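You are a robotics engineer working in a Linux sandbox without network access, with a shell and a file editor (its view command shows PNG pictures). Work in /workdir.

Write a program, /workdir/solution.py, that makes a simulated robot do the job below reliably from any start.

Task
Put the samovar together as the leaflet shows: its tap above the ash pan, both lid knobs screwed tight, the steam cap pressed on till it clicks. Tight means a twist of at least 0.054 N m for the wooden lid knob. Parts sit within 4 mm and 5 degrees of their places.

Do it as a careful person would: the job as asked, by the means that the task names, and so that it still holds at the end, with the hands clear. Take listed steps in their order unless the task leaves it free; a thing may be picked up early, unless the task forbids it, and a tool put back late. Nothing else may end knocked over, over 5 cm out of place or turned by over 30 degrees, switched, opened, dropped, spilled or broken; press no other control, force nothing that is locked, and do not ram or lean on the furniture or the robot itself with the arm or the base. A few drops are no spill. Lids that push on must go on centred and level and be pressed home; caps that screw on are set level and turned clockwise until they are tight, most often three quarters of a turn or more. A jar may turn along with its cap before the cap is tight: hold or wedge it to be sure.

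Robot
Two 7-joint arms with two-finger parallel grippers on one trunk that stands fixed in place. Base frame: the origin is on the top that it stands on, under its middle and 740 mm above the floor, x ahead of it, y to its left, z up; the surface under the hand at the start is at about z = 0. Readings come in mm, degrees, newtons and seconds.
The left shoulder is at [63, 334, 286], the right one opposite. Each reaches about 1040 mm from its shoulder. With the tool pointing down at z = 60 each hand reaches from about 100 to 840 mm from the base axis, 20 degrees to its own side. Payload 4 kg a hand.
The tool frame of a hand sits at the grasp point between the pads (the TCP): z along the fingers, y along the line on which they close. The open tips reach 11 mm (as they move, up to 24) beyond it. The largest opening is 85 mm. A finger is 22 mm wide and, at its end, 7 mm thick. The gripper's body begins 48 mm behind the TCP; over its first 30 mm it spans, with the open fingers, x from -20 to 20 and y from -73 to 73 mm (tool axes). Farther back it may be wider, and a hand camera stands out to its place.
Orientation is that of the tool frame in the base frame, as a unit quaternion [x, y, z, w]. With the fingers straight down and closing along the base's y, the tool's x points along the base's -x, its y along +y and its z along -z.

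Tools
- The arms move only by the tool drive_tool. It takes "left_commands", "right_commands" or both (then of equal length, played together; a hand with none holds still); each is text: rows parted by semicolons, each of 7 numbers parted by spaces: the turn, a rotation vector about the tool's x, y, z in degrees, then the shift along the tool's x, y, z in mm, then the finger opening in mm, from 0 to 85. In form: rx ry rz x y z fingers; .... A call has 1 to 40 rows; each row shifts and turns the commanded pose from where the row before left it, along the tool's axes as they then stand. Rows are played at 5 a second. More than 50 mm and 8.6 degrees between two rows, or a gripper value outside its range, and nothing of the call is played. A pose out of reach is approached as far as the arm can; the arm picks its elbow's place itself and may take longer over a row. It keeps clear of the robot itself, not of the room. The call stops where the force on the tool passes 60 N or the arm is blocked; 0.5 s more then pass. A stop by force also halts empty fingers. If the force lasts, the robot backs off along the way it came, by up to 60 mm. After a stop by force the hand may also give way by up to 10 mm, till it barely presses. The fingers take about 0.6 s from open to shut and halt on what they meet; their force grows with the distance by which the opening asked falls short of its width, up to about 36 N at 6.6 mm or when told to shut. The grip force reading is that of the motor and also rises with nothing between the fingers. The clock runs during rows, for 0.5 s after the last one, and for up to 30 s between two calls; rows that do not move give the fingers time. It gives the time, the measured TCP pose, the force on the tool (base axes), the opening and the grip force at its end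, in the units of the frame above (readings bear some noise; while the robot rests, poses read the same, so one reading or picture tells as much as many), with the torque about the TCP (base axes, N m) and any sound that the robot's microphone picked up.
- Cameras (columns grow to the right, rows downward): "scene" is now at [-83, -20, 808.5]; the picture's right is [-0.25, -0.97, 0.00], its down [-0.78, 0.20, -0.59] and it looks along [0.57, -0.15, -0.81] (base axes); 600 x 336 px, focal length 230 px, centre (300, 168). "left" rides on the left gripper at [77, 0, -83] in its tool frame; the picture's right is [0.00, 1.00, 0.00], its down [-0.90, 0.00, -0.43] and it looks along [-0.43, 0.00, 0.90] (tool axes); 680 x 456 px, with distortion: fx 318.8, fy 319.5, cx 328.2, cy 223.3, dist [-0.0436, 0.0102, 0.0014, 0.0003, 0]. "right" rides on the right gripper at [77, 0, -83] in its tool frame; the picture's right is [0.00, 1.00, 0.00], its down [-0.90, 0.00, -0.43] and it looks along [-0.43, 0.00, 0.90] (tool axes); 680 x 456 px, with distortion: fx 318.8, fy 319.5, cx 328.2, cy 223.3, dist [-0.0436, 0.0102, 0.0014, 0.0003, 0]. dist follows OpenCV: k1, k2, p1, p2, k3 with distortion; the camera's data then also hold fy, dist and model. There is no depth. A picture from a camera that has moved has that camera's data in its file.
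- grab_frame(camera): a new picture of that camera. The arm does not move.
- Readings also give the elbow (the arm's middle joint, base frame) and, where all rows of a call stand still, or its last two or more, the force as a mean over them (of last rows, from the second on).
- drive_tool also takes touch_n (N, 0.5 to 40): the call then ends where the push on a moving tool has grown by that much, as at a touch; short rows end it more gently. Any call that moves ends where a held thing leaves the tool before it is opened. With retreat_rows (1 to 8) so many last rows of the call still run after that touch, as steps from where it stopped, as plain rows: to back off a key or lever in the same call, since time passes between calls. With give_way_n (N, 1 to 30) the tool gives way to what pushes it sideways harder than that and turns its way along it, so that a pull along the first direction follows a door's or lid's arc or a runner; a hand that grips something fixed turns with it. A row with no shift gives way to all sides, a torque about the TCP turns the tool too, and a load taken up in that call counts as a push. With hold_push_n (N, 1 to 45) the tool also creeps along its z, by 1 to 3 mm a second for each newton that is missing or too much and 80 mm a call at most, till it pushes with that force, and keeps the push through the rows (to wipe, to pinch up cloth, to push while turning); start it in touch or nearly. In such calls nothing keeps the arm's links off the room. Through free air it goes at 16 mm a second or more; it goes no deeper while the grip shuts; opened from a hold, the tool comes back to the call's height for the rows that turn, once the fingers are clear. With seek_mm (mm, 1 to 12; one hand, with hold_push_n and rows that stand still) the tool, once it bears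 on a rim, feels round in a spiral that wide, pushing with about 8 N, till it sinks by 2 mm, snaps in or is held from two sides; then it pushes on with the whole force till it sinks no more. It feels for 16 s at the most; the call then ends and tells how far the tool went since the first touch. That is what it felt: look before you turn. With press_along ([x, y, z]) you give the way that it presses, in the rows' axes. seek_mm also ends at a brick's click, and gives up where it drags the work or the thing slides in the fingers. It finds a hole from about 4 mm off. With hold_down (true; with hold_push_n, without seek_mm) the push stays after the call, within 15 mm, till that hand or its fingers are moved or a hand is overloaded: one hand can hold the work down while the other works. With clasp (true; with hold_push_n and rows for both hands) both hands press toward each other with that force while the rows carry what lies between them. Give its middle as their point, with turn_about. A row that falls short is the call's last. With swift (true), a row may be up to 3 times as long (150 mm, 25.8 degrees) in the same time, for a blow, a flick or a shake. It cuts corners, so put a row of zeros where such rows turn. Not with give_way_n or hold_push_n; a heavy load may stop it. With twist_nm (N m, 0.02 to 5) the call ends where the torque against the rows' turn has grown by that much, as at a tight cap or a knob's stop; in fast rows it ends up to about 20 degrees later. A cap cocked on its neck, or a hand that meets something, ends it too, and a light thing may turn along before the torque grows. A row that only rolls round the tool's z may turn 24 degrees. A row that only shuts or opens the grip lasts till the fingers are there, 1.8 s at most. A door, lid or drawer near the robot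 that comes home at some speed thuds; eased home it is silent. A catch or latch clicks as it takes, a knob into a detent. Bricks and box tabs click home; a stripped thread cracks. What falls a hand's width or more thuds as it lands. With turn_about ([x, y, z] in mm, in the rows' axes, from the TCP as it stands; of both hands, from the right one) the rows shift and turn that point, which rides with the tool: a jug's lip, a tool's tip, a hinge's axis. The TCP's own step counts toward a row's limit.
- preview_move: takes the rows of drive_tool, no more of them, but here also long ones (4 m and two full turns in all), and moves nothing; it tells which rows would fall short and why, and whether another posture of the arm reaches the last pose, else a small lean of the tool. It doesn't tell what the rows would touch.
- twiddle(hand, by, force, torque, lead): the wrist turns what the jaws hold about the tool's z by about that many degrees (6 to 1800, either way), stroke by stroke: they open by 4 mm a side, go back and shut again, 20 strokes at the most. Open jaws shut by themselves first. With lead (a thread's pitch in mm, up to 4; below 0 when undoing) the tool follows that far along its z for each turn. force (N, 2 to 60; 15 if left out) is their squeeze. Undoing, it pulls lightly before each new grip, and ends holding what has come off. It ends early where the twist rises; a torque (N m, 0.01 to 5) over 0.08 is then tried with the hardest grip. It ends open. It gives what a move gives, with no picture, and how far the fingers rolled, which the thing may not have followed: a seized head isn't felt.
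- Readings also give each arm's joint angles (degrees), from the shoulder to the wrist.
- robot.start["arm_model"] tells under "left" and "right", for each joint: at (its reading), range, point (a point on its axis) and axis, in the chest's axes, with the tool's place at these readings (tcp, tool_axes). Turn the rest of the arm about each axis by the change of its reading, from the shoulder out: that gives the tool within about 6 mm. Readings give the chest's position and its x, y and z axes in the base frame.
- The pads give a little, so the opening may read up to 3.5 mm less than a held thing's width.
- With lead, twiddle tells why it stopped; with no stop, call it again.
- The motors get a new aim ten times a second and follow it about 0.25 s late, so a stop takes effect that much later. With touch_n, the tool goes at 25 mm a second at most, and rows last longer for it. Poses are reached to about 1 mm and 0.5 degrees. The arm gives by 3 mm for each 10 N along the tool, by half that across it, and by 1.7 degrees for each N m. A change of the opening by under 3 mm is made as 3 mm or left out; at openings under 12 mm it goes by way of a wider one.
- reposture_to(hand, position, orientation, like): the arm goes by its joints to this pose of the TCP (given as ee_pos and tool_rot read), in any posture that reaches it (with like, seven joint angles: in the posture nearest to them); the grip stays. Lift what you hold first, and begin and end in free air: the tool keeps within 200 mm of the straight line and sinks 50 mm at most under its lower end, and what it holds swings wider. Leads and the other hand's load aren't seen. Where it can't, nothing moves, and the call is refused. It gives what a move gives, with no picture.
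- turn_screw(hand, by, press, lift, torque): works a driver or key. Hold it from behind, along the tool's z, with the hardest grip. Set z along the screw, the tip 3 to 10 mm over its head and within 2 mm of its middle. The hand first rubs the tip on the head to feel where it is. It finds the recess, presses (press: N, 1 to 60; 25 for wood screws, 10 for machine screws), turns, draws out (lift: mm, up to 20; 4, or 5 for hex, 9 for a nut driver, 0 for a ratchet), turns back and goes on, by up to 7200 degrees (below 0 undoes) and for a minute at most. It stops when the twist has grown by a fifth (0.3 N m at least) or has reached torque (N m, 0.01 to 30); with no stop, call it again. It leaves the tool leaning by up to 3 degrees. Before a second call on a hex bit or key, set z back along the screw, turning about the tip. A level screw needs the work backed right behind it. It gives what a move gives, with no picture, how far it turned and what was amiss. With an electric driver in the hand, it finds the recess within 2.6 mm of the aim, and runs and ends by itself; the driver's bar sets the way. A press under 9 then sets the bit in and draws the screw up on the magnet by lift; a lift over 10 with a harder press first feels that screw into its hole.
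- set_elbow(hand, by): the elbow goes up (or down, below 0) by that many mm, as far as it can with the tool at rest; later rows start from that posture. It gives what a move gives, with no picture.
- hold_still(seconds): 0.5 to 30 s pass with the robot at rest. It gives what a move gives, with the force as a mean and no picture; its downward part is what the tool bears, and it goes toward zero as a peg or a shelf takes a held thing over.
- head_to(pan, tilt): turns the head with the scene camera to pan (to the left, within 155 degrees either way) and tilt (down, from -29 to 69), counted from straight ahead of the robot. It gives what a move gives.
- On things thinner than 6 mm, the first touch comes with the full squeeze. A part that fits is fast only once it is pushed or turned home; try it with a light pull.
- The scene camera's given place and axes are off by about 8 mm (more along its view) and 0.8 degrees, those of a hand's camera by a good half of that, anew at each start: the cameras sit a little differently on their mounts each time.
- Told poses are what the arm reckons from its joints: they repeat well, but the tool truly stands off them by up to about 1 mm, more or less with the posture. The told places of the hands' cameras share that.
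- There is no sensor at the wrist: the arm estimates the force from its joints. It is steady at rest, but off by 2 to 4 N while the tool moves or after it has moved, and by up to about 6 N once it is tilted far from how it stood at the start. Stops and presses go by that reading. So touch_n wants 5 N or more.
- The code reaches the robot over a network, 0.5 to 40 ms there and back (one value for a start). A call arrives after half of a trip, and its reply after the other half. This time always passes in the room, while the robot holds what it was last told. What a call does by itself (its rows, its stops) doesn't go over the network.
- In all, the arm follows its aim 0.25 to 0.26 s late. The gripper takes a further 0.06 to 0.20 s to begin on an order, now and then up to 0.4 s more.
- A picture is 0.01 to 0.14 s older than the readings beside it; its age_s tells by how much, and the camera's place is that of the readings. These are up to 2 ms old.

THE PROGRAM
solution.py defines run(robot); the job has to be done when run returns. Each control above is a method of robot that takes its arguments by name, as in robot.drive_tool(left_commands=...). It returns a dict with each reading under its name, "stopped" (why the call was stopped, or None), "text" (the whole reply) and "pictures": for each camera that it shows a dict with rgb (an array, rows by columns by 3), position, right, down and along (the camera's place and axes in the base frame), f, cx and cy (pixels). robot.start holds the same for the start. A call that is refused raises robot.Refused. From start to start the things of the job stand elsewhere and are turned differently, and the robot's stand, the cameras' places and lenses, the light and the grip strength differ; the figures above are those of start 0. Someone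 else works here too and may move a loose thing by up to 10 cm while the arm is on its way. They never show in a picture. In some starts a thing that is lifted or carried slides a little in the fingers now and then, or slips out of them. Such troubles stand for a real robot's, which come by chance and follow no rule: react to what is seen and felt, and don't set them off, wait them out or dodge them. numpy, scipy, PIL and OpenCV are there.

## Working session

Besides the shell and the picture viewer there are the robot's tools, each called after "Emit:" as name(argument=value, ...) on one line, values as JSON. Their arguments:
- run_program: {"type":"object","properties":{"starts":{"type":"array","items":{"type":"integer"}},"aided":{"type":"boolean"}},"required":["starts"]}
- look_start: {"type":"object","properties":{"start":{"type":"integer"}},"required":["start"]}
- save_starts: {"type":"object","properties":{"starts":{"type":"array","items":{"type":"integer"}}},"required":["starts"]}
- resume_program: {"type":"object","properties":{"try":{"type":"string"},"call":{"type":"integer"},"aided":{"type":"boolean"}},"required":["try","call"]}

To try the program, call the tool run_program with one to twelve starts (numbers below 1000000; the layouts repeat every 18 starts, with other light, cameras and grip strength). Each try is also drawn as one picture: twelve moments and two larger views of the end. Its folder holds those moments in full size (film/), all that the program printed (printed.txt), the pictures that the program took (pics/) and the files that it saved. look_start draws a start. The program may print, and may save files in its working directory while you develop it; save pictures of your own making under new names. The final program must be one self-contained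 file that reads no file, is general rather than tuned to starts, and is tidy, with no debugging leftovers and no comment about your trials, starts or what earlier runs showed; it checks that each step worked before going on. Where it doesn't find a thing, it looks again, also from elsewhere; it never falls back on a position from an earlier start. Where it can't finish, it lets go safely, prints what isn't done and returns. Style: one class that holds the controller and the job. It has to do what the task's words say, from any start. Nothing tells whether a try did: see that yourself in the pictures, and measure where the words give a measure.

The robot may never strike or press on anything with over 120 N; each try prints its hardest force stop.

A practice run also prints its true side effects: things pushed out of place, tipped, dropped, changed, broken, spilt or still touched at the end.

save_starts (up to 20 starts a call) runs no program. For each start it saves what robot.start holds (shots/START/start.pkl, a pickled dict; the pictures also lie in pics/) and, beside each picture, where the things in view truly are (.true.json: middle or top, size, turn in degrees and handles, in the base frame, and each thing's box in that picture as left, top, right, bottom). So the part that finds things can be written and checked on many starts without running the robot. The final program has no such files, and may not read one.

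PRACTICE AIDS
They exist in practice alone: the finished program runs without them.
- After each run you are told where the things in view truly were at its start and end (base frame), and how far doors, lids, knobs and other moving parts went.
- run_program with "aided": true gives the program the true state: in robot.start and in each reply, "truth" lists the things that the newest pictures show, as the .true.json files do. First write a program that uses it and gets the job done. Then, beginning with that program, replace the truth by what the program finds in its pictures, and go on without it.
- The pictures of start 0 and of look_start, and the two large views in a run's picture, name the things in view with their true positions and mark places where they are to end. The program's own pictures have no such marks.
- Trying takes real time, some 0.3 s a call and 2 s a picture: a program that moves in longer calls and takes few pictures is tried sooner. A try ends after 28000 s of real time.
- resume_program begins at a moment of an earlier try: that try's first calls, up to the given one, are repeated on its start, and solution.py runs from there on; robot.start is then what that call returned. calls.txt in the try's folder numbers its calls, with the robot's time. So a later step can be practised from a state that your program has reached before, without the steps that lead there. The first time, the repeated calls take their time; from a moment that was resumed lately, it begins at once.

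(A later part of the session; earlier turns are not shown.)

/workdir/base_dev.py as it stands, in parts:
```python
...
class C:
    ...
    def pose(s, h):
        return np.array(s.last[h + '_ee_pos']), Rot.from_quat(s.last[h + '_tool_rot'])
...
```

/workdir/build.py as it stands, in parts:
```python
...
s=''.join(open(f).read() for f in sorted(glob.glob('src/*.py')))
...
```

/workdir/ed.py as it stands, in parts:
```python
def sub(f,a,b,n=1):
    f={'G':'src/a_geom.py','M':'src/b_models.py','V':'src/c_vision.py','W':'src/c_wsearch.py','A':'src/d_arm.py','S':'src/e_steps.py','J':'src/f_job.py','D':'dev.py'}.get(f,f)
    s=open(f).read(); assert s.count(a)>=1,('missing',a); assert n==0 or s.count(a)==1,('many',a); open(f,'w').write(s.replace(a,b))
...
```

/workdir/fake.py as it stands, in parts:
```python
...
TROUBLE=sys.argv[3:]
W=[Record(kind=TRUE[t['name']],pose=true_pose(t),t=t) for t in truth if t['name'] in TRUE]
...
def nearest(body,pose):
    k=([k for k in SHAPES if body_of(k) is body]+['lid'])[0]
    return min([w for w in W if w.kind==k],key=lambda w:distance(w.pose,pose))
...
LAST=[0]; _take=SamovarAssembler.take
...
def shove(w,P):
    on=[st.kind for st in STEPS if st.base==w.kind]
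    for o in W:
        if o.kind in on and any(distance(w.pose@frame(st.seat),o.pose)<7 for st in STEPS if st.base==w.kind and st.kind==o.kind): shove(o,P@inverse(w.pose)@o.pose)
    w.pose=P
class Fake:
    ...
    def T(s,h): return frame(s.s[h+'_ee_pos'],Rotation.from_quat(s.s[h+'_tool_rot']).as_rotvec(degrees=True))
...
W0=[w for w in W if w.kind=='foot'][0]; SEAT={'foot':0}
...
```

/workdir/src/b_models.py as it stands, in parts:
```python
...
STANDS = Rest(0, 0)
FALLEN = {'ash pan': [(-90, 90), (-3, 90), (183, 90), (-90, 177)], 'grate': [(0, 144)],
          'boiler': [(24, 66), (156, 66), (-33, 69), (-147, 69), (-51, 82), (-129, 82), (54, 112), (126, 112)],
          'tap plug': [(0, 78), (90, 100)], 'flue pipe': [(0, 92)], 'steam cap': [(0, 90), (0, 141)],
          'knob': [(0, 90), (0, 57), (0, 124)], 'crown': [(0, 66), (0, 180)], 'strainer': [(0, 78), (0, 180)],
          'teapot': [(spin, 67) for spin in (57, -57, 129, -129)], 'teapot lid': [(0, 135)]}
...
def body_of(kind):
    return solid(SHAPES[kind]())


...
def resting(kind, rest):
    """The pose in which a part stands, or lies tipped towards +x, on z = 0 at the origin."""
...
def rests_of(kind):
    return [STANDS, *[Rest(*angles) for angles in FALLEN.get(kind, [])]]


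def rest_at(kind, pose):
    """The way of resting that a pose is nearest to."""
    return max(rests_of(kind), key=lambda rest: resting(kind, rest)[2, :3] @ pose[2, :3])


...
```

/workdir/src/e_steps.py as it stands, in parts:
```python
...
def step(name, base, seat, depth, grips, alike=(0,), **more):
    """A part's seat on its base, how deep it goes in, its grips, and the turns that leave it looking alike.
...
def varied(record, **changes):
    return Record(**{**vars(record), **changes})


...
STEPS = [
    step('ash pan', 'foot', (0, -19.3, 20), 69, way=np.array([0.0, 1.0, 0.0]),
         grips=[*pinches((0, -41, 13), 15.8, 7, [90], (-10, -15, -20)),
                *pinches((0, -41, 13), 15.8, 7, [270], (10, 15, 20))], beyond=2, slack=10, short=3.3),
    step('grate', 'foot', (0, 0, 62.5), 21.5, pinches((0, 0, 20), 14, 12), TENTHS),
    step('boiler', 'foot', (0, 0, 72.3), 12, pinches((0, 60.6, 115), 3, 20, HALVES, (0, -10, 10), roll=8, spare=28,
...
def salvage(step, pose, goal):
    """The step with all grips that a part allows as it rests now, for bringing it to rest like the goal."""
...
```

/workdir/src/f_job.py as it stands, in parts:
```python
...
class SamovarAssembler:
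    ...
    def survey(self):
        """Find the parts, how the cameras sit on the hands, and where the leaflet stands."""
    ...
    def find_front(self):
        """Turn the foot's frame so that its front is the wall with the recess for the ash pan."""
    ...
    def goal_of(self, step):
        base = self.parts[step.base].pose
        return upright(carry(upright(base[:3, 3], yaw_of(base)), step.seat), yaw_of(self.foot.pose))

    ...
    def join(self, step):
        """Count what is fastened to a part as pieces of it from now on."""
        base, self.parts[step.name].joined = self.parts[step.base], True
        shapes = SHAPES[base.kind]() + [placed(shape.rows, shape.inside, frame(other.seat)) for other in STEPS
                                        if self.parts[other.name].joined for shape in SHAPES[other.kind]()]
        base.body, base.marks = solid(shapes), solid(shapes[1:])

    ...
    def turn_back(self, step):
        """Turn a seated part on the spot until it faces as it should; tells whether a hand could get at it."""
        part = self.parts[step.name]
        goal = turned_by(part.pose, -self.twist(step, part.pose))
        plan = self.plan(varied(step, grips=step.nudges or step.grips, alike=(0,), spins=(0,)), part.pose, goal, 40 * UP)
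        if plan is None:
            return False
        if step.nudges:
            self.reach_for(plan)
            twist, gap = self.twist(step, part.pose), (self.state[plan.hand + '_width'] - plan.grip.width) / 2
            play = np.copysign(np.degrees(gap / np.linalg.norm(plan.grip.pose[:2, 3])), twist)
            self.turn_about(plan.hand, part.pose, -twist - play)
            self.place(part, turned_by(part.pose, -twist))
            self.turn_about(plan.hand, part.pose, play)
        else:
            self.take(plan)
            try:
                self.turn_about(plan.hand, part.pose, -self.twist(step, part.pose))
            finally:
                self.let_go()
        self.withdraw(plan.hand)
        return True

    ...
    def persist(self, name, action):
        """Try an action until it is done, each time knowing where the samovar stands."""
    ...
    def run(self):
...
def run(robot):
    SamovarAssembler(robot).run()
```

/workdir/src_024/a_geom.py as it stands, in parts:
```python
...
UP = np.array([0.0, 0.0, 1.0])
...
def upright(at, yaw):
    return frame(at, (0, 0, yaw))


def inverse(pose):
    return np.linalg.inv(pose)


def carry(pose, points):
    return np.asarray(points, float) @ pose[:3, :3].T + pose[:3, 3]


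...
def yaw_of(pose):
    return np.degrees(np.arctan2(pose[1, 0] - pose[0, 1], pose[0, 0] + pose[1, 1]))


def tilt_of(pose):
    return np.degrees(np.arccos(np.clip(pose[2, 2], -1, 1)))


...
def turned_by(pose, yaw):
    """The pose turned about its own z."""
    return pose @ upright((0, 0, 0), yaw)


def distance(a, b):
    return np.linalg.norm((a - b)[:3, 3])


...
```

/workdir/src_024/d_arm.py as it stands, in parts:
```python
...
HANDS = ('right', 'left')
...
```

```bash
cd /workdir && cat dev.py fake.py build.py x6.py x7.py ed.py
```

```text
# ================================================================ practice only
import pickle, base64, time
ATTEMPTS = 5
np.set_printoptions(precision=1, suppress=True, linewidth=200)
TRUE = {'samovar foot': 'foot', 'fire grate': 'grate', 'samovar boiler': 'boiler', 'flue pipe': 'flue pipe', 'boiler lid': 'lid',
        'teapot crown': 'crown', 'porcelain teapot': 'teapot', 'tea strainer': 'strainer', 'teapot lid': 'teapot lid', 'ash pan': 'ash pan',
        'tap plug': 'tap plug', 'wooden lid knob': 'knob', 'steam cap': 'steam cap', 'samovar leaflet': 'leaflet'}
OFFSET = {'boiler': (0, -27.7), 'teapot': (-0.3, 0)}
def true_pose(t):
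    kind = TRUE[t['name']]
    return upright([*t['centre'][:2], t['foot_top_z'][0]], t['yaw']) @ frame([*-np.array(OFFSET.get(kind, (0, 0))), 0])
class Spy:
    def __init__(s, robot, n=0): s.r, s.n, s.start, s.Refused, s.truth, s.log = robot, n, robot.start, robot.Refused, [], []; s.wall = {}; s.cpu = []; s.c0 = time.process_time(); s.owner = None
    def __getattr__(s, k):
        def call(**kw):
            s.n += 1; t0 = time.time(); s.cpu.append(time.process_time() - s.c0)
            try: r = getattr(s.r, k)(**kw)
            except s.Refused as e:
                s.n -= 1; s.owner.say('REFUSED', k, str(e)[:150]); raise
            s.wall[k] = s.wall.get(k, 0) + time.time() - t0; s.c0 = time.process_time()
            if r.get('truth'): s.truth = r['truth']
            s.log.append('%d %s %s -> %s' % (s.n, k, str(kw)[:260], r['text'][:1600] if k != 'grab_frame' else ''))
            heard = re.findall(r'heard:.*', r['text'])
            if heard or k == 'twiddle' and r['stopped'] or k == 'reposture_to' and r['stopped']: s.owner.say('EVENT', k, heard, str(r['stopped'])[:70], re.findall(r'rolled: \S+', r['text']))
            return r
        return call
class Dev(SamovarAssembler):
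    loud = False
    def __init__(s, robot):
        super().__init__(Spy(robot)); s.robot.owner = s; s.shots = []; s.lines = []; s.ctx = ''
    def say(s, *a):
        line = ' '.join(str(x) for x in (s.robot.n, *a)); s.lines.append(line)
        if s.loud: print(line)
    def err(s, part, pose):
        ts = [t for t in s.robot.truth if TRUE.get(t['name']) == part.kind]
        if not ts: return ''
        t = min(ts, key=lambda t: np.linalg.norm(true_pose(t)[:3, 3] - pose[:3, 3]))
        if t['tilt'] > 6 or tilt_of(pose) > 6: return 'cerr %s t%d/%.0f' % (carry(pose, (part.body.rows[:, :3].min(0) + part.body.rows[:, :3].max(0)) / 2) - t['centre'], t['tilt'], tilt_of(pose))
        return 'err %s %s t%d' % ((pose - true_pose(t))[:3, 3], '' if part.kind not in ('foot', 'ash pan', 'boiler', 'lid', 'tap plug', 'teapot') else '%.1f' % wrap(yaw_of(pose) - t['yaw']), t['tilt'])
    def measure(s, part, views, leeway, reach):
        import sys
        found = super().measure(part, views, leeway, reach)
        if not found.sure and found.seen and s.robot.truth:
            ts = [true_pose(t) for t in s.robot.truth if TRUE.get(t['name']) == part.kind and t['tilt'] < 4]
            if any(distance(t, found.pose) < 3 for t in ts) and sys._getframe(1).f_code.co_name != 'confirm': s.say('FALSE ALARM')
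        s.say(sys._getframe(1).f_code.co_name, part.name, '%.2f/%d' % (found.score, found.seen), (found.pose - part.pose)[:3, 3], 'y%.1f t%.1f' % (wrap(yaw_of(found.pose) - yaw_of(part.pose)), tilt_of(found.pose)), s.err(part, found.pose))
        return found
    def see_load(s, view):
        before = s.held.shown; found = super().see_load(view); h = s.held; c = inverse(view.tool @ h.grip.pinch) @ found.pose @ inverse(before) @ h.grip.pinch
        s.say(' load', h.part.name, '%.2f/%.2f/%d' % (found.score, h.score, found.seen), 'w%.1f' % s.state[h.hand + '_width'], c[:3, 3], turn_of(c), 'ADOPT' * (h.shown is not before), s.err(h.part, h.part.pose), 'stop' * bool(s.state['stopped']), 'lag', ((s.aim[h.hand] - view.tool) @ h.pose)[:3, 3])
        return found
    def examine(s, part):
        r0 = rest_at(part.kind, part.pose).tilt; best = super().examine(part)
        s.say('examine', part.name, 'was', r0, 'now', rest_at(part.kind, best.pose).tilt, '%.2f/%d' % (best.score, best.seen), 'tilt %.0f' % tilt_of(best.pose), 'floor %.1f' % carry(best.pose, part.body.rows[:, :3])[:, 2].min(), 'lost' * part.lost, s.err(part, best.pose))
        return best
    def set_down(s, spot):
        part = s.held.part; hand = s.held.hand; super().set_down(spot); s.look(hand); s.say(' down', part.name, 'tilt %.0f' % tilt_of(spot), s.err(part, spot))
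    def take(s, plan):
        step = plan.step
        s.say('PLAN', step.name, 't%.0f' % s.state['time_s'], plan.hand, 'gc', plan.grip.cost, 'turn', plan.turn, 'spin', plan.spin, 'cost %.1f' % plan.cost)
        super().take(plan); h = s.held
        s.say(' grip', 'w%.1f' % h.width, 'F', s.state[h.hand + '_grip_force'], '%.2f' % h.score, (h.pose - inverse(h.grip.pose))[:3, 3], s.err(h.part, s.tool(h.hand) @ h.pose))
    def insert(s, step, spin):
        n = len(s.shots); h = s.held; seat = s.seat_of(step, spin); s.say(' lag', ((s.aim[h.hand] - s.tool(h.hand)) @ h.pose)[:3, 3]); r = super().insert(step, spin)
        s.say(' in', s.held.part.name, 'pecks', (len(s.shots) - n) // 2, (s.held.part.pose - seat)[:3, 3], 'F', s.state[s.held.hand + '_ft_force']); return r
    def search(s, parts, views):
        super().search(parts, views)
        s.say('search', len(views), 't%.0f' % s.state['time_s'], 'missing', [p.name for p in parts if p.lost], [(p.name, p.pose[:3, 3].round().tolist()) for p in parts if not p.lost and len(parts) < 4])
    def survey(s):
        super().survey(); s.say('mounts', {h: m.change.round(1).tolist() for h, m in s.mounts.items()}, 'leaflet', len(s.leaflet))
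    def find_front(s):
        super().find_front(); s.say('front', s.foot.pose[:3, 3], '%.1f' % yaw_of(s.foot.pose), s.err(s.foot, s.foot.pose))
    def persist(s, name, action):
        def logged():
            try: action()
            except Setback as e:
                s.say('SETBACK', name, e); raise
            finally: s.dump()
        s.mark(); super().persist(name, logged)
    def twists(s):
        T = {TRUE.get(t['name']): t['yaw'] for t in s.robot.truth}
        return ' '.join('%s %.1f/%s' % (st.name, s.twist(st, s.parts[st.name].pose), '%.0f' % wrap(T[st.kind] - T['foot'], 360 / len(st.alike)) if st.kind in T and 'foot' in T else '?') for st in STEPS if st.kind in ('boiler', 'tap plug', 'lid', 'teapot') and s.parts[st.name].seated)
    def review(s):
        super().review(); s.say('REVIEW t%.0f' % s.state['time_s'], s.twists())
    def turn_back(s, step):
        s.say('TURN', step.name, '%.1f' % s.twist(step, s.parts[step.name].pose)); r = super().turn_back(step); s.say(' turned', r); return r
    def screw_tight(s, hand):
        n = s.robot.n; super().screw_tight(hand); s.say(' screwed', (s.robot.n - n - 1) // 2, 'strokes')
    def look(s, hand):
        n = s.robot.n + 1
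        s.shots.append(dict(n=n, hand=hand, tool=s.tool(hand), w=s.state[hand + '_width'], mount=s.mounts[hand].change.copy(),
                            poses={k: None if p.lost else p.pose for k, p in s.parts.items()}, seated=[k for k, p in s.parts.items() if p.seated], joined=[k for k, p in s.parts.items() if p.joined], held=s.held and s.held.part.name, inhand=s.held and s.held.pose))
        try: v = super().look(hand)
        finally: s.shots[-1]['truth'] = s.robot.truth
        s.last = v; v.n = n
        return v
    def mark(s):
        pickle.dump(dict(n=s.robot.n, aim=s.aim, opening=s.opening, mounts={h: vars(m) for h, m in s.mounts.items()}, leaflet=s.leaflet.astype(np.float32), front=s.front_known,
                         parts={k: {a: b for a, b in vars(p).items() if a not in ('body', 'marks')} for k, p in s.parts.items()}, undone=s.undone), open('state%03d.pkl' % s.robot.n, 'wb'))
    def restore(s):
        d = pickle.loads(base64.b64decode(STATE)); s.robot.n = d['n']; s.opening = d['opening']; s.leaflet = d['leaflet']; s.front_known = d['front']; s.started = True
        for h, m in d['mounts'].items(): vars(s.mounts[h]).update(m)
        for k, p in d['parts'].items(): vars(s.parts[k]).update(p)
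        s.state = s.robot.r.start; s.aim = d['aim']; s.undone = d['undone']
        for st in STEPS:
            if s.parts[st.name].joined: s.join(st)
    def dump(s):
        pickle.dump(s.shots, open('shots.pkl', 'wb')); open('log.txt', 'w').write('\n'.join(s.robot.log)); open('lines.txt', 'w').write('\n'.join(s.lines))
def run(robot):
    d = Dev(robot)
    try:
        if STATE: d.restore()
        experiment(d)
    except Exception:
        import traceback; print(re.sub(r"\n    .*", "", traceback.format_exc())[-900:])
    finally:
        d.say('end t%.0f' % d.state['time_s'], 'wall', {k: round(v) for k, v in d.robot.wall.items()}, 'cpu', round(sum(d.robot.cpu)), 'MB', __import__('resource').getrusage(0).ru_maxrss // 1024); d.dump()
"""a kinematic stand-in with oracle vision, to catch plain bugs: python fake.py START [loud] [trouble...]"""
import sys,pickle,json,glob,os,numpy as np,time
exec(open('solution.py').read())
st=sys.argv[1]; S=pickle.load(open(f'shots/{st}/start.pkl','rb')); truth=[]
for f in glob.glob(f'shots/{st}/pics/*.true.json'):
    for t in json.load(open(f))['things']:
        if not any(t['name']==u['name'] and t['centre']==u['centre'] for u in truth): truth.append(t)
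TROUBLE=sys.argv[3:]
W=[Record(kind=TRUE[t['name']],pose=true_pose(t),t=t) for t in truth if t['name'] in TRUE]
LEAF=[w for w in W if w.kind=='leaflet']; W=[w for w in W if w.kind!='leaflet']
assert len(W)==14,[w.kind for w in W]
def nearest(body,pose):
    k=([k for k in SHAPES if body_of(k) is body]+['lid'])[0]
    return min([w for w in W if w.kind==k],key=lambda w:distance(w.pose,pose))
def like(w,pose):
    p=w.pose; per={'grate':36,'foot':90,'tap plug':180,'lid':360,'ash pan':360,'boiler':360,'teapot':360}.get(w.kind,1e-3)
    d=yaw_of(inverse(p)@pose); return turned_by(p,d-wrap(d,per))
def fit(tracks,views,others=(),scales=(),mount=None):
    for t in tracks:
        w=nearest(t.body,t.pose); ok=distance(w.pose,t.pose)<(30 if w.kind=='boiler' else 14) and len(views)
        t.score=.7 if ok else .1; t.seen=100
        if ok: t.pose=like(w,t.pose)
    return tracks[0]
likeliest=lambda views,body,pose,*a,**k:pose
facing=lambda views,kind,pose:pose
def recess_contrast(view,foot): return .5*(abs(yaw_of(inverse(nearest(body_of('foot'),foot).pose)@foot))<10)
def leaflet_face(views):
    if not LEAF: return np.zeros((0,3))
    t=LEAF[0].t; P=upright([*t['centre'][:2],0],t['yaw'])
    return carry(P,[(x,-96+z*.5,z) for x in range(-210,211,10) for z in range(0,270,10)])
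def free_pixels(v): return None
def make_view(p,m=None): return Record(pose=frame(p['position']),told=frame(p['position']),screens=[])
def search(s,parts,views):
    for p in parts: p.lost=True
    for p in parts:
        c=[w for w in W if w.kind==p.kind and not any(q.pose is not None and not q.lost and q.kind==p.kind and distance(q.pose,w.pose)<9 for q in s.parts.values())
           and sum(np.linalg.norm((v.pose-w.pose)[:2,3])<250 for v in views)>1]
        if c: p.pose=turned_by(c[0].pose,90*(p.kind=='foot')); p.lost=False
def calibrate(s,h,views): s.mounts[h].known=any(v.hand==h for v in views)
def examine(s,part):
    hand=s.nearest_hand(middle_of(part)); spot=middle_of(part); side=np.degrees(np.arctan2(*(SHOULDER[hand][:2]-spot)[::-1])); s.make_way_for(hand); v=s.look_from(hand,part,(side-65,side+65),-15)
    if len(v)<2: print('   examine views',len(v),spot)
    part.pose=nearest(part.body,part.pose).pose
    if 30<tilt_of(part.pose)<170 and part.kind!='tap plug': part.pose=min((turned_by(part.pose,a) for a in range(360)),key=lambda P:P[2,0])
    return Record(pose=part.pose,score=.7,seen=100)
SamovarAssembler.examine=examine
LAST=[0]; _take=SamovarAssembler.take
def take(s,plan):
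    LAST[0]=plan.grip
    if tilt_of(s.parts[plan.step.name].pose)>30: print('    salvage',plan.hand,'cost %.0f gc %.0f'%(plan.cost,plan.grip.cost))
    _take(s,plan)
SamovarAssembler.take=take
RNG=np.random.default_rng(int(os.environ.get('SEED',0)))
SamovarAssembler.search=search; SamovarAssembler.calibrate=calibrate
def shove(w,P):
    on=[st.kind for st in STEPS if st.base==w.kind]
    for o in W:
        if o.kind in on and any(distance(w.pose@frame(st.seat),o.pose)<7 for st in STEPS if st.base==w.kind and st.kind==o.kind): shove(o,P@inverse(w.pose)@o.pose)
    w.pose=P
class Fake:
    class Refused(Exception): pass
    def __init__(s): s.start=dict(S,truth=truth*('truth' in TROUBLE),stopped=None,text=''); s.s=dict(s.start); s.held=None; s.turned=0; s.cost={}; s.nheld=0
    def put(s,h,T,q,dt,what):
        s.s=dict(s.s,stopped=None,text=''); s.s[h+'_ee_pos']=T[:3,3].tolist(); s.s[h+'_tool_rot']=Rotation.from_matrix(T[:3,:3]).as_quat().tolist(); s.s['time_s']+=dt
        s.cost[what]=s.cost.get(what,0)+dt
        if q is None:
            q,m=joint_angles(h,T); assert m>0,('reach',T)
        s.s[h+'_joint angles']=list(q)
        if s.held and s.held[0]==h:
            shove(s.held[1],T@s.held[2]); s.nheld+=1
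            if 'drop:'+s.held[1].kind.replace(' ','_') in TROUBLE and s.nheld==2:
                TROUBLE.remove('drop:'+s.held[1].kind.replace(' ','_')); w=s.held[1]; w.pose=upright((*(w.pose[:2,3]+5),8),yaw_of(w.pose)+10); s.held=None; s.s[h+'_width']=0
            if s.held: s.fall(h)
        return s.s
    def fall(s,h):
        w=s.held[1]; key='fall:'+w.kind.replace(' ','_')
        if key in TROUBLE and s.nheld==int(os.environ.get('NH',1)):
            TROUBLE.remove(key); r=FALLEN[w.kind][RNG.integers(len(FALLEN[w.kind]))]; tree=cKDTree(np.vstack([carry(o.pose,body_of(o.kind).skin)[:,:2] for o in W if o is not w]))
            while True:
                xy=w.pose[:2,3]+RNG.uniform(-70,70,2); P=upright((*xy,8*RNG.integers(2)),RNG.uniform(0,360))@resting(w.kind,r)
                if tree.query(carry(P,body_of(w.kind).skin)[:,:2])[0].min()>2 and xy[0]<715: break
            w.pose=P; s.held=None; s.s[h+'_width']=0; print('FELL',w.kind,r.tilt,xy.round(),'top to %.0f'%np.degrees(np.arctan2(P[1,2],P[0,2])),'gap %.0f'%tree.query(carry(P,body_of(w.kind).skin)[:,:2])[0].min(),'t%.0f'%s.s['time_s'])
    def T(s,h): return frame(s.s[h+'_ee_pos'],Rotation.from_quat(s.s[h+'_tool_rot']).as_rotvec(degrees=True))
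    def drive_tool(s,**k):
        h='left' if 'left_commands' in k else 'right'; T=T0=s.T(h); rows=[[float(x) for x in r.split()] for r in k[h+'_commands'].split(';')]
        assert len(rows)<=40; stop=None; dt=.5; text=''
        for v in rows:
            assert np.linalg.norm(v[3:6])<=50 and np.linalg.norm(v[:3])<=8.6 and 0<=v[6]<=85,v
            T2=T@frame(v[3:6],v[:3]); dt+=max(.2,np.linalg.norm(v[3:6])/25*('touch_n' in k))
            if s.held and s.held[0]==h and 'touch_n' in k:
                w=s.held[1]; P=T2@s.held[2]; step=[x for x in STEPS if x.kind==w.kind][0]
                z=8 if np.linalg.norm((P-W0.pose)[:2,3])>110 else SEAT[step.name]+step.proud
                low=carry(P,body_of(w.kind).rows[:,:3])[:,2].min() if z==8 else P[2,3]
                if low<z and step.way[2]: T=raised(T2,z-low); stop="row's line"; break
            if not s.held and k.get('touch_n',0)>=16: text='heard: snap'; w=[w for w in W if w.kind=='steam cap'][0]; w.pose[2,3]=SEAT['steam cap']; stop="row's line"; break
            T=T2
            if 'twist_nm' in k and RNG.random()<.1: stop='twist'; break
        q=s.s[h+'_joint angles']; roll=np.abs(T[:3,2:]-T0[:3,2:]).max()<.01
        s.put(h,T,[*q[:6],q[6]+SENSE[h][6]*sum(r[2] for r in rows)] if roll else None,dt,'roll' if roll and len(rows)>1 else 'drive'); o=rows[-1][6]
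        assert abs(s.s[h+'_joint angles'][6])<=175
        if o==0 and not s.held and s.s[h+'_width']>0:
            c=[(np.linalg.norm(carry(w.pose,g.pose[:3,3])-T[:3,3]),i,g.width) for i,w in enumerate(W) for x in STEPS if x.kind==w.kind for g in (x.grips+x.turning if tilt_of(w.pose)<30 else salvage(x,rest_at(w.kind,w.pose),0).grips)]
            if min(c)[0]<(8 if tilt_of(W[min(c)[1]].pose)<30 else 35): w=W[min(c)[1]]; s.held=(h,w,inverse(T)@w.pose,min(c)[2] if tilt_of(w.pose)<30 else LAST[0].width); s.nheld=0
        if o>0 and s.held and s.held[0]==h: s.held=None
        s.s[h+'_width']=s.held[3] if s.held and s.held[0]==h else o; s.s['stopped']=stop; s.s['text']=text; return s.s
    def reposture_to(s,hand,position,orientation,like):
        for t in list(TROUBLE):
            if t.startswith('move:') and s.s['time_s']>float(t.split(':')[2]):
                TROUBLE.remove(t); w=[w for w in W if w.kind==t.split(':')[1].replace('_',' ')][0]; shove(w,moved(w.pose,(-50,40,0),(0,0,20)))
        return s.put(hand,frame(position,Rotation.from_quat(orientation).as_rotvec(degrees=True)),like,1+np.abs(np.subtract(like,s.s[hand+'_joint angles'])).max()/20,'reposture')
    def twiddle(s,hand,by,**k):
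        T=turned_by(s.T(hand),by); s.put(hand,T,None,7,'twiddle'); s.turned+=1
        w=min([w for w in W if w.kind=='knob'],key=lambda w:distance(w.pose,T)); w.pose[2,3]=max(w.pose[2,3]-.27,SEAT['left knob'])
        if w.pose[2,3]==SEAT['left knob']:
            s.s['stopped']='tight'
            for o in W:
                if o.kind in ('boiler','lid'): shove(o,turned_by(o.pose,-1.1))
        return s.s
    def grab_frame(s,camera):
        N={v:k for k,v in TRUE.items()}
        T=[dict(name=N[w.kind],centre=carry(w.pose,[*OFFSET.get(w.kind,(0,0)),62.7 if w.kind=='boiler' else 10]).round().tolist(),yaw=round(yaw_of(w.pose)),tilt=round(tilt_of(w.pose)),foot_top_z=[w.pose[2,3],0]) for w in W]
        return dict(pictures={camera:{}},text='',truth=T*('live' in TROUBLE))
W0=[w for w in W if w.kind=='foot'][0]; SEAT={'foot':0}
for x in STEPS: SEAT[x.name]=SEAT[x.base]+x.seat[2]
os.makedirs('/tmp/fake',exist_ok=True); os.chdir('/tmp/fake'); t=time.time()
Dev.say=lambda s,*a: print(s.robot.n,*a) if sys.argv[2:3]==['loud'] or a[0] in ('SETBACK','end') and sys.argv[2:3]!=['quiet'] else 0
F=Fake(); run(F); print(st,'sim %.0f'%F.s['time_s'],{k:round(v) for k,v in F.cost.items()},'cpu %.0f'%(time.time()-t))
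"""build.py [experiment.py [state.pkl]] : no arguments makes the final file"""
import sys,glob,base64
s=''.join(open(f).read() for f in sorted(glob.glob('src/*.py')))
if len(sys.argv)>1:
    s+=open('dev.py').read()+'\nSTATE = %r\n'%(base64.b64encode(open(sys.argv[2],'rb').read()).decode() if len(sys.argv)>2 else '')+open(sys.argv[1]).read()
compile(s,'solution.py','exec'); open('solution.py','w').write(s); print(len(s.splitlines()),'lines')
def experiment(d): d.run()
def experiment(d):
    import random
    rng = random.Random(int(abs(d.state['right_ee_pos'][0] * 10 + d.state['left_ee_pos'][1] * 7 + d.state['left_ee_pos'][0] * 1000)))
    d.survey(); d.front_known = True
    board = [t for s in d.shots for t in s['truth'] if t['name'] == 'boiler board'][0]; bx, by = board['centre'][:2]; d.say('board', board)
    flat = [(x, y) for x in (610, 670) for y in (by + 200, by + 262, by + 324)] + [(x, y) for x in (290,) for y in (by - 60, by + 10, by + 80, by + 150, by + 220)] + [(bx + 110, by - 100)]
    edges = [(bx - 160, by + 90), (bx - 100, by + 160), (bx + 20, by + 160), (bx - 160, by - 30)]
    steps = {s.name: s for s in STEPS}; out = []
    for name in ('tap plug', 'flue pipe', 'left knob', 'right knob', 'steam cap', 'crown', 'strainer', 'teapot lid', 'teapot'):
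        step, part = steps[name], d.parts[name]
        h, v, edge = rng.choice((35, 35, 80, 160, 280)), rng.choice((0, 100, 200, 200)), rng.random() < 0.2
        try:
            if part.lost: continue
            obst = d.obstacles(part); R = np.ptp(part.body.rough[:, 0]) / 2
            spots = [np.array(p) + [rng.uniform(-3, 3), rng.uniform(-3, 3)] for p in (edges if edge else []) + rng.sample(flat, len(flat))]
            for n, p in enumerate(spots):
                if obst.query([[*p, z] for z in (10, 40, 80)])[0].min() < R + 22: continue
                spot = upright((*p, 8 + h), yaw_of(part.pose)); plan = d.plan(step, part.pose, spot, 20 * UP)
                if plan: break
            else: d.say('no spot', name); continue
            edge = edge and n < 4; hand = plan.hand
            d.take(step, plan); d.lift()
            over = turned_by(spot, plan.spin) @ inverse(d.held.pose)
            fall = 0.3 + np.sqrt(2 * (h + 8) / 9810); way = np.array([1., 0, 0]) if p[0] > 450 else np.array([0, 1., 0])
            d.travel(hand, moved(over, -way * v * (0.4 + fall - 0.25))); d.look(hand)
            sh = over[:3, :3].T @ way * v / 5; w = min(85, d.held.grip.release + 6); d.held = None
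            d.state = d.robot.drive_tool(**{hand + '_commands': ';'.join('0 0 0 %.2f %.2f %.2f %.1f' % (*sh * (k < 5), 0 if k < 2 else w) for k in range(9))}); d.opening[hand] = w; d.aim[hand] = d.tool(hand)
            heard = re.findall(r'heard: (.*)', d.state['text'])
            d.glide(hand, raised(d.aim[hand], max(0, 230 - d.aim[hand][2, 3])) if d.aim[hand][2, 3] < 230 else d.aim[hand], 20); d.look(hand)
            ts = [t for t in d.robot.truth if TRUE.get(t['name']) == part.kind]
            t = min(ts, key=lambda t: np.linalg.norm(np.array(t['centre'][:2]) - p)) if ts else None
            d.say('DROP', name, 'h', h, 'v', v, 'edge' * edge, heard, t and ((np.array(t['centre'][:2]) - p).round(), 'z', t['foot_top_z'], 'tilt', t['tilt']))
            if t: part.pose = upright((*t['centre'][:2], t['foot_top_z'][0]), t['yaw'])
            else: part.lost = True
        except Setback as e:
            d.say('SETBACK', name, e)
            if d.held: d.recover()
            d.look(hand); d.say('AFTER', name, [(t['centre'], t['tilt']) for t in d.robot.truth if TRUE.get(t['name']) == part.kind]); part.lost = True
        d.dump()
    for spot in ((600, by + 260), (330, by + 60), (450, by + 120)): d.look_all_round('right', np.array(spot))
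    d.mark()
def sub(f,a,b,n=1):
    f={'G':'src/a_geom.py','M':'src/b_models.py','V':'src/c_vision.py','W':'src/c_wsearch.py','A':'src/d_arm.py','S':'src/e_steps.py','J':'src/f_job.py','D':'dev.py'}.get(f,f)
    s=open(f).read(); assert s.count(a)>=1,('missing',a); assert n==0 or s.count(a)==1,('many',a); open(f,'w').write(s.replace(a,b))
def method(name,new,f='src/f_job.py'):
    """replace a whole method (or function) by name"""
    import re
    s=open(f).read(); m=re.search(r'^( *)def %s\(.*?\n(?=\n*(?:\1(?:def |# -|@)|def |class |# -|[A-Z_]+ = )|\Z)'%name,s,re.S|re.M); assert m,name
    open(f,'w').write(s[:m.start()]+new.lstrip('\n')+s[m.end():])
```

```bash
cd /workdir && cat > /tmp/e2.py <<'EOF'
from ed import *
sub('J',"""        plan = self.plan(varied(step, grips=step.nudges or step.grips, alike=(0,), spins=(0,)), part.pose, goal, 40 * UP)
""","""        as_it_is = varied(step, grips=step.nudges or step.grips, alike=(0,), spins=(0,))
        plan = self.plan(as_it_is, part.pose, goal, 40 * UP)
""")
sub('D',"ATTEMPTS = 5\n","")
F='fake.py'
sub(F,"r=FALLEN[w.kind][RNG.integers(len(FALLEN[w.kind]))]","r=rests_of(w.kind)[1:][RNG.integers(len(FALLEN[w.kind]))]")
sub(F,"""            c=[(np.linalg.norm(carry(w.pose,g.pose[:3,3])-T[:3,3]),i,g.width) for i,w in enumerate(W) for x in STEPS if x.kind==w.kind for g in (x.grips+x.turning if tilt_of(w.pose)<30 else salvage(x,rest_at(w.kind,w.pose),0).grips)]
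            if min(c)[0]<(8 if tilt_of(W[min(c)[1]].pose)<30 else 35): w=W[min(c)[1]]; s.held=(h,w,inverse(T)@w.pose,min(c)[2] if tilt_of(w.pose)<30 else LAST[0].width); s.nheld=0
        if o>0 and s.held and s.held[0]==h: s.held=None
""","""            if LAST[1] is not None:
                P=T@inverse(LAST[0].pose); w=min([w for w in W if w.kind==LAST[1]],key=lambda w:distance(w.pose,P))
                if distance(w.pose,P)<8: s.held=(h,w,inverse(T)@w.pose,LAST[0].width); s.nheld=0
                LAST[1]=None
        if o>0 and s.held and s.held[0]==h:
            w=s.held[1]; s.held=None
            if np.linalg.norm((w.pose-W0.pose)[:2,3])<110:
                if w.kind=='boiler': shove(w,upright((*w.pose[:2,3],SEAT['boiler']),yaw_of(w.pose)))
            else:
                r=rest_at(w.kind,w.pose); assert tilt_of(w.pose)<=180
                if r==STANDS: w.pose=upright((*w.pose[:2,3],8),yaw_of(w.pose))
                else:
                    P=w.pose@inverse(resting(w.kind,r))
                    if tilt_of(P)>3:
                        ax=w.pose[:3,2]; P=upright((*carry(w.pose,body_of(w.kind).rough.mean(0))[:2],8),np.degrees(np.arctan2(ax[1],ax[0]))); w.pose=P@resting(w.kind,r)
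""")
sub(F,"LAST=[0];","LAST=[0,None];")
sub(F,"    LAST[0]=plan.grip\n","    LAST[:]=plan.grip,plan.step.kind\n")
sub(F,"RNG=np.random","""_ta=SamovarAssembler.turn_about
def turn_about(s,hand,axis,angle):
    _ta(s,hand,axis,angle)
    if not s.held and abs(angle)>4.9:
        w=[w for w in W if w.kind=='boiler'][0]; shove(w,turned_by(w.pose,angle-np.copysign(4.8,angle))); print('   nudge %.1f'%angle)
SamovarAssembler.turn_about=turn_about
RNG=np.random""")
EOF
PYTHONPATH=. python /tmp/e2.py && python build.py x6.py && (python fake.py 0 loud | tail -60; python fake.py 5 quiet) ; nproc; free -g
```

```text
2070 lines
387  turned True
395 review boiler 0.70/100 [0. 0. 0.] y-0.1 t0.0 
395 review foot 0.70/100 [0. 0. 0.] y0.0 t0.0 
395 review boiler 0.70/100 [ 0. -0.  0.] y-0.1 t0.0 
395 review tap plug 0.70/100 [ 0. -0.  0.] y0.0 t0.0 
395 review lid 0.70/100 [-0.7 -0.2  0. ] y0.1 t0.0 
395 REVIEW t732 boiler -0.1/? tap plug -1.1/? lid 0.0/?
395 PLAN crown t732 right gc 0.0 turn 120 spin 150 cost 8.7
399 reach_for crown 0.70/100 [0. 0. 0.] y0.0 t0.0 
403  grip w76.6 F 0.1 0.70 [ 0.7 -0.  -0. ] 
408  load crown 0.70/0.70/100 w76.6 [0. 0. 0.] [-0.  0.  0.]    lag [-0.  0.  0.]
410  load crown 0.70/0.70/100 w76.6 [-0. -0.  0.] [-0.  0.  0.]    lag [0. 0. 0.]
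410 bring flue pipe 0.70/100 [-0. -0.  0.] y-0.0 t0.0 
411  lag [-0. -0.  0.]
412  load crown 0.70/0.70/100 w76.6 [-0. -0.  0.] [-0.  0.  0.]    lag [-0. -0.  0.]
415  load crown 0.70/0.70/100 w76.6 [-0. -0. -0.] [-0.  0.  0.]   stop lag [-0. -0.  0.]
415  in crown pecks 1 [0. 0. 0.] F [0.0, 0.0, 0.0]
419 confirm crown 0.70/100 [-0.6 -0.3  0. ] y0.0 t0.0 
419 PLAN teapot t757 right gc 0.0 turn 0 spin 0 cost 10.0
423 reach_for teapot 0.70/100 [0. 0. 0.] y0.0 t0.0 
427  grip w8.0 F 0.1 0.70 [-0.  0.  0.] 
433  load teapot 0.70/0.70/100 w8.0 [-0. -0.  0.] [-0. -0. -0.]    lag [ 0.  0. -0.]
435  load teapot 0.70/0.70/100 w8.0 [0. 0. 0.] [-0. -0. -0.]    lag [-0.  0. -0.]
435 bring crown 0.70/100 [0. 0. 0.] y0.0 t0.0 
436  lag [-0.  0. -0.]
437  load teapot 0.70/0.70/100 w8.0 [0. 0. 0.] [-0. -0. -0.]    lag [-0.  0. -0.]
440  load teapot 0.70/0.70/100 w8.0 [0. 0. 0.] [-0. -0. -0.]   stop lag [-0.  0. -0.]
440  in teapot pecks 1 [ 0. -0.  0.] F [0.0, 0.0, 0.0]
444 confirm teapot 0.70/100 [ 0. -0.  0.] y0.0 t0.0 
444 PLAN strainer t788 right gc 2.5 turn 120 spin 120 cost 15.5
448 reach_for strainer 0.70/100 [0. 0. 0.] y0.0 t0.0 
452  grip w53.8 F 0.1 0.70 [ 0.7  0.  -0. ] 
457  load strainer 0.70/0.70/100 w53.8 [-0.  0. -0.] [-0.  0. -0.]    lag [-0. -0. -0.]
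459  load strainer 0.70/0.70/100 w53.8 [-0.  0. -0.] [-0.  0. -0.]    lag [-0. -0.  0.]
459 bring teapot 0.70/100 [0. 0. 0.] y0.0 t0.0 
460  lag [ 0. -0.  0.]
461  load strainer 0.70/0.70/100 w53.8 [-0.  0. -0.] [-0.  0. -0.]    lag [ 0. -0.  0.]
464  load strainer 0.70/0.70/100 w53.8 [ 0.  0. -0.] [-0.  0.  0.]   stop lag [-0.  0. -0.]
464  in strainer pecks 1 [ 0.  -0.   0.1] F [0.0, 0.0, 0.0]
468 confirm strainer 0.70/100 [-0.7  0.   0. ] y0.0 t0.0 
468 PLAN teapot lid t820 right gc 0.0 turn 120 spin 120 cost 9.3
472 reach_for teapot lid 0.70/100 [0. 0. 0.] y0.0 t0.0 
476  grip w13.4 F 0.1 0.70 [ 0.7 -0.   0. ] 
481  load teapot lid 0.70/0.70/100 w13.4 [ 0. -0.  0.] [0. 0. 0.]    lag [-0.  0.  0.]
483  load teapot lid 0.70/0.70/100 w13.4 [-0. -0.  0.] [0. 0. 0.]    lag [-0.  0.  0.]
483 bring strainer 0.70/100 [0. 0. 0.] y0.0 t0.0 
484  lag [-0.  0.  0.]
485  load teapot lid 0.70/0.70/100 w13.4 [-0.  0.  0.] [0. 0. 0.]    lag [-0.  0.  0.]
488  load teapot lid 0.70/0.70/100 w13.4 [-0.  0.  0.] [0. 0. 0.]   stop lag [-0.  0.  0.]
488  in teapot lid pecks 1 [0. 0. 0.] F [0.0, 0.0, 0.0]
492 confirm teapot lid 0.70/100 [-0.7  0.   0. ] y0.0 t0.0 
503 review boiler 0.70/100 [0. 0. 0.] y0.0 t0.0 
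503 review foot 0.70/100 [0. 0. 0.] y0.0 t0.0 
503 review boiler 0.70/100 [ 0. -0.  0.] y0.0 t0.0 
503 review tap plug 0.70/100 [0. 0. 0.] y0.0 t0.0 
503 review lid 0.70/100 [-0.  0.  0.] y0.0 t0.0 
503 REVIEW t862 boiler -0.1/? tap plug -1.1/? lid 0.0/? teapot 0.0/?
The samovar is assembled.
505 end t867 wall {'drive_tool': 0, 'reposture_to': 0, 'grab_frame': 0, 'twiddle': 0} cpu 43 MB 176
0 sim 867 {'drive': 361, 'roll': 79, 'reposture': 190, 'twiddle': 238} cpu 28
   nudge 8.1
The samovar is assembled.
5 sim 889 {'drive': 361, 'roll': 92, 'reposture': 198, 'twiddle': 238} cpu 28
2
               total        used        free      shared  buff/cache   available
Mem:               3           0           3           0           0           3
Swap:              0           0           0
```

```bash
cd /workdir && cat > /tmp/e3.py <<'EOF'
from ed import *
F='fake.py'
sub(F,"F=Fake(); run(F);","""if os.environ.get('ONLY'):
    def experiment(d):
        import copy
        d.survey(); d.find_front(); name=os.environ['ONLY'].replace('_',' ')
        for step in STEPS:
            part=d.parts[step.name]
            if step.name==name: break
            w=nearest(part.body,part.pose); part.home=part.pose; w.pose=part.pose=d.goal_of(step); part.seated=True
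            if step.proud: d.join(step)
        keep=[w.pose.copy() for w in W],{k:dict(vars(p)) for k,p in d.parts.items()},dict(F.s),dict(d.aim); res=[]
        for k in range(int(os.environ.get('REP',10))):
            for w,P in zip(W,keep[0]): w.pose=P.copy()
            for n,v in keep[1].items(): vars(d.parts[n]).update({**v,'tried':[],'decoys':[]})
            F.s=dict(keep[2]); d.state=F.s; d.aim=dict(keep[3]); d.held=F.held=None; d.opening=dict.fromkeys(HANDS,85.)
            TROUBLE[:]=['fall:'+step.kind.replace(' ','_')]; os.environ['NH']=str(RNG.integers(1,5)); t0=F.s['time_s']; c0=time.time()
            try: d.persist(step.name,partial(d.put_on,step)); r='ok'
            except (DeadEnd,Setback) as e: r='DEAD '+str(e)
            print('  ->',r,'t%.0f cpu%.0f'%(F.s['time_s']-t0,time.time()-c0),flush=True); res.append(r=='ok')
        print('RESULT',name,sum(res),len(res))
F=Fake(); run(F);""")
EOF
PYTHONPATH=. python /tmp/e3.py; (for k in ash_pan grate tap_plug flue_pipe boiler; do ONLY=$k REP=10 python fake.py 0 quiet; done > /tmp/f1.txt 2>&1 &  for k in steam_cap left_knob crown teapot strainer teapot_lid; do ONLY=$k REP=10 python fake.py 0 quiet; done > /tmp/f2.txt 2>&1 ; wait); grep -h RESULT /tmp/f1.txt /tmp/f2.txt; grep -v Setback /tmp/f1.txt | head -120
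```

```text
RESULT ash pan 0 10
RESULT grate 0 10
RESULT tap plug 9 10
RESULT flue pipe 10 10
RESULT boiler 0 10
RESULT steam cap 6 10
RESULT left knob 8 10
RESULT teapot 5 10
FELL ash pan 90 [ 507. -353.] top to -67 gap 2 t88
  -> DEAD the ash pan is where no hand can take it t40 cpu3
FELL ash pan 90 [ 625. -319.] top to -164 gap 59 t84
  -> DEAD the ash pan is where no hand can take it t42 cpu2
FELL ash pan 177 [ 583. -358.] top to 12 gap 32 t87
  -> DEAD the ash pan is where no hand can take it t39 cpu3
FELL ash pan 177 [ 511. -299.] top to 45 gap 18 t88
  -> DEAD the ash pan is where no hand can take it t42 cpu2
FELL ash pan 90 [ 631. -335.] top to 138 gap 54 t84
  -> DEAD the ash pan is where no hand can take it t42 cpu2
FELL ash pan 177 [ 634. -277.] top to -112 gap 72 t86
  -> DEAD the ash pan is where no hand can take it t38 cpu2
FELL ash pan 90 [ 519. -279.] top to 116 gap 16 t87
  -> DEAD the ash pan is where no hand can take it t39 cpu3
FELL ash pan 90 [ 516. -304.] top to 82 gap 45 t87
  -> DEAD the ash pan is where no hand can take it t41 cpu3
FELL ash pan 90 [ 490. -296.] top to -73 gap 20 t88
  -> DEAD the ash pan is where no hand can take it t42 cpu3
FELL ash pan 90 [ 476. -302.] top to 33 gap 36 t87
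  -> DEAD the ash pan is where no hand can take it t39 cpu3
RESULT ash pan 0 10
0 sim 114 {'drive': 98, 'roll': 218, 'reposture': 163} cpu 27
FELL grate 144 [ 506. -311.] top to 6 gap 30 t88
  -> DEAD the grate is where no hand can take it t47 cpu4
FELL grate 144 [ 667. -441.] top to -97 gap 90 t84
  -> DEAD the grate is where no hand can take it t39 cpu2
FELL grate 144 [ 599. -203.] top to 1 gap 7 t87
  -> DEAD the grate is where no hand can take it t45 cpu3
FELL grate 144 [ 490. -265.] top to 63 gap 3 t86
  -> DEAD the grate is where no hand can take it t46 cpu3
FELL grate 144 [ 615. -484.] top to 152 gap 60 t84
  -> DEAD the grate is where no hand can take it t39 cpu2
FELL grate 144 [ 503. -273.] top to -127 gap 4 t86
  -> DEAD the grate is where no hand can take it t46 cpu2
FELL grate 144 [ 581. -276.] top to 140 gap 32 t86
  -> DEAD the grate is where no hand can take it t46 cpu3
FELL grate 144 [ 579. -283.] top to -44 gap 34 t87
  -> DEAD the grate is where no hand can take it t45 cpu3
FELL grate 144 [ 586. -505.] top to 162 gap 53 t84
  -> DEAD the grate is where no hand can take it t39 cpu2
FELL grate 144 [ 501. -310.] top to 146 gap 30 t88
  -> DEAD the grate is where no hand can take it t47 cpu3
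RESULT grate 0 10
0 sim 122 {'drive': 109, 'roll': 244, 'reposture': 160} cpu 29
FELL tap plug 100 [ 517. -338.] top to -67 gap 66 t91
    salvage right cost 17 gc 6
  -> ok t103 cpu9
FELL tap plug 100 [ 500. -537.] top to -164 gap 63 t85
    salvage right cost 18 gc 3
    salvage right cost 21 gc 6
  -> ok t148 cpu16
FELL tap plug 100 [ 578. -414.] top to 12 gap 163 t89
    salvage right cost 21 gc 5
  -> ok t108 cpu10
FELL tap plug 100 [ 521. -285.] top to 45 gap 15 t91
    salvage right cost 16 gc 4
    salvage right cost 18 gc 6
  -> ok t139 cpu21
FELL tap plug 78 [ 506. -553.] top to 138 gap 76 t85
    salvage right cost 20 gc 1
  -> ok t112 cpu9
FELL tap plug 100 [ 552. -543.] top to -112 gap 122 t87
    salvage right cost 21 gc 6
  -> ok t103 cpu9
FELL tap plug 100 [ 483. -314.] top to -171 gap 50 t89
    salvage right cost 26 gc 5
    salvage right cost 29 gc 5
    salvage right cost 32 gc 5
    salvage right cost 35 gc 5
    salvage right cost 38 gc 5
    salvage right cost 41 gc 5
    salvage right cost 44 gc 5
    salvage right cost 47 gc 5
    salvage right cost 50 gc 5
    salvage right cost 53 gc 5
    salvage right cost 56 gc 5
  -> DEAD too many setbacks with the tap plug t42 cpu128
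FELL tap plug 78 [ 483. -514.] top to 129 gap 76 t87
    salvage right cost 17 gc 1
  -> ok t108 cpu10
FELL tap plug 100 [ 500. -281.] top to -73 gap 12 t91
   examine views 1 [ 500.3 -280.7]
    salvage right cost 17 gc 6
  -> ok t97 cpu20
FELL tap plug 78 [ 471. -358.] top to 33 gap 94 t89
    salvage right cost 13 gc 1
  -> ok t100 cpu8
RESULT tap plug 9 10
0 sim 174 {'drive': 448, 'roll': 316, 'reposture': 370} cpu 243
FELL flue pipe 92 [ 470. -312.] top to 6 gap 38 t92
    salvage right cost 14 gc 2
  -> ok t101 cpu7
FELL flue pipe 92 [ 446. -549.] top to -97 gap 223 t84
    salvage right cost 12 gc 1
  -> ok t99 cpu6
FELL flue pipe 92 [ 552. -313.] top to 63 gap 14 t90
    salvage right cost 32 gc 15
  -> ok t106 cpu9
FELL flue pipe 92 [ 563. -312.] top to -139 gap 17 t90
    salvage right cost 11 gc 1
  -> ok t104 cpu7
FELL flue pipe 92 [ 550. -308.] top to 155 gap 16 t90
    salvage right cost 25 gc 13
  -> ok t103 cpu9
FELL flue pipe 92 [ 526. -353.] top to 87 gap 29 t87
    salvage right cost 18 gc 4
  -> ok t109 cpu8
FELL flue pipe 92 [ 516. -400.] top to 104 gap 75 t87
    salvage right cost 15 gc 3
  -> ok t110 cpu7
FELL flue pipe 92 [ 400. -556.] top to -158 gap 258 t84
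    salvage right cost 16 gc 1
  -> ok t96 cpu5
FELL flue pipe 92 [ 441. -264.] top to 155 gap 2 t92
    salvage right cost 18 gc 2
  -> ok t117 cpu8
FELL flue pipe 92 [ 429. -311.] top to -176 gap 33 t87
    salvage left cost 17 gc 3
  -> ok t122 cpu8
RESULT flue pipe 10 10
```

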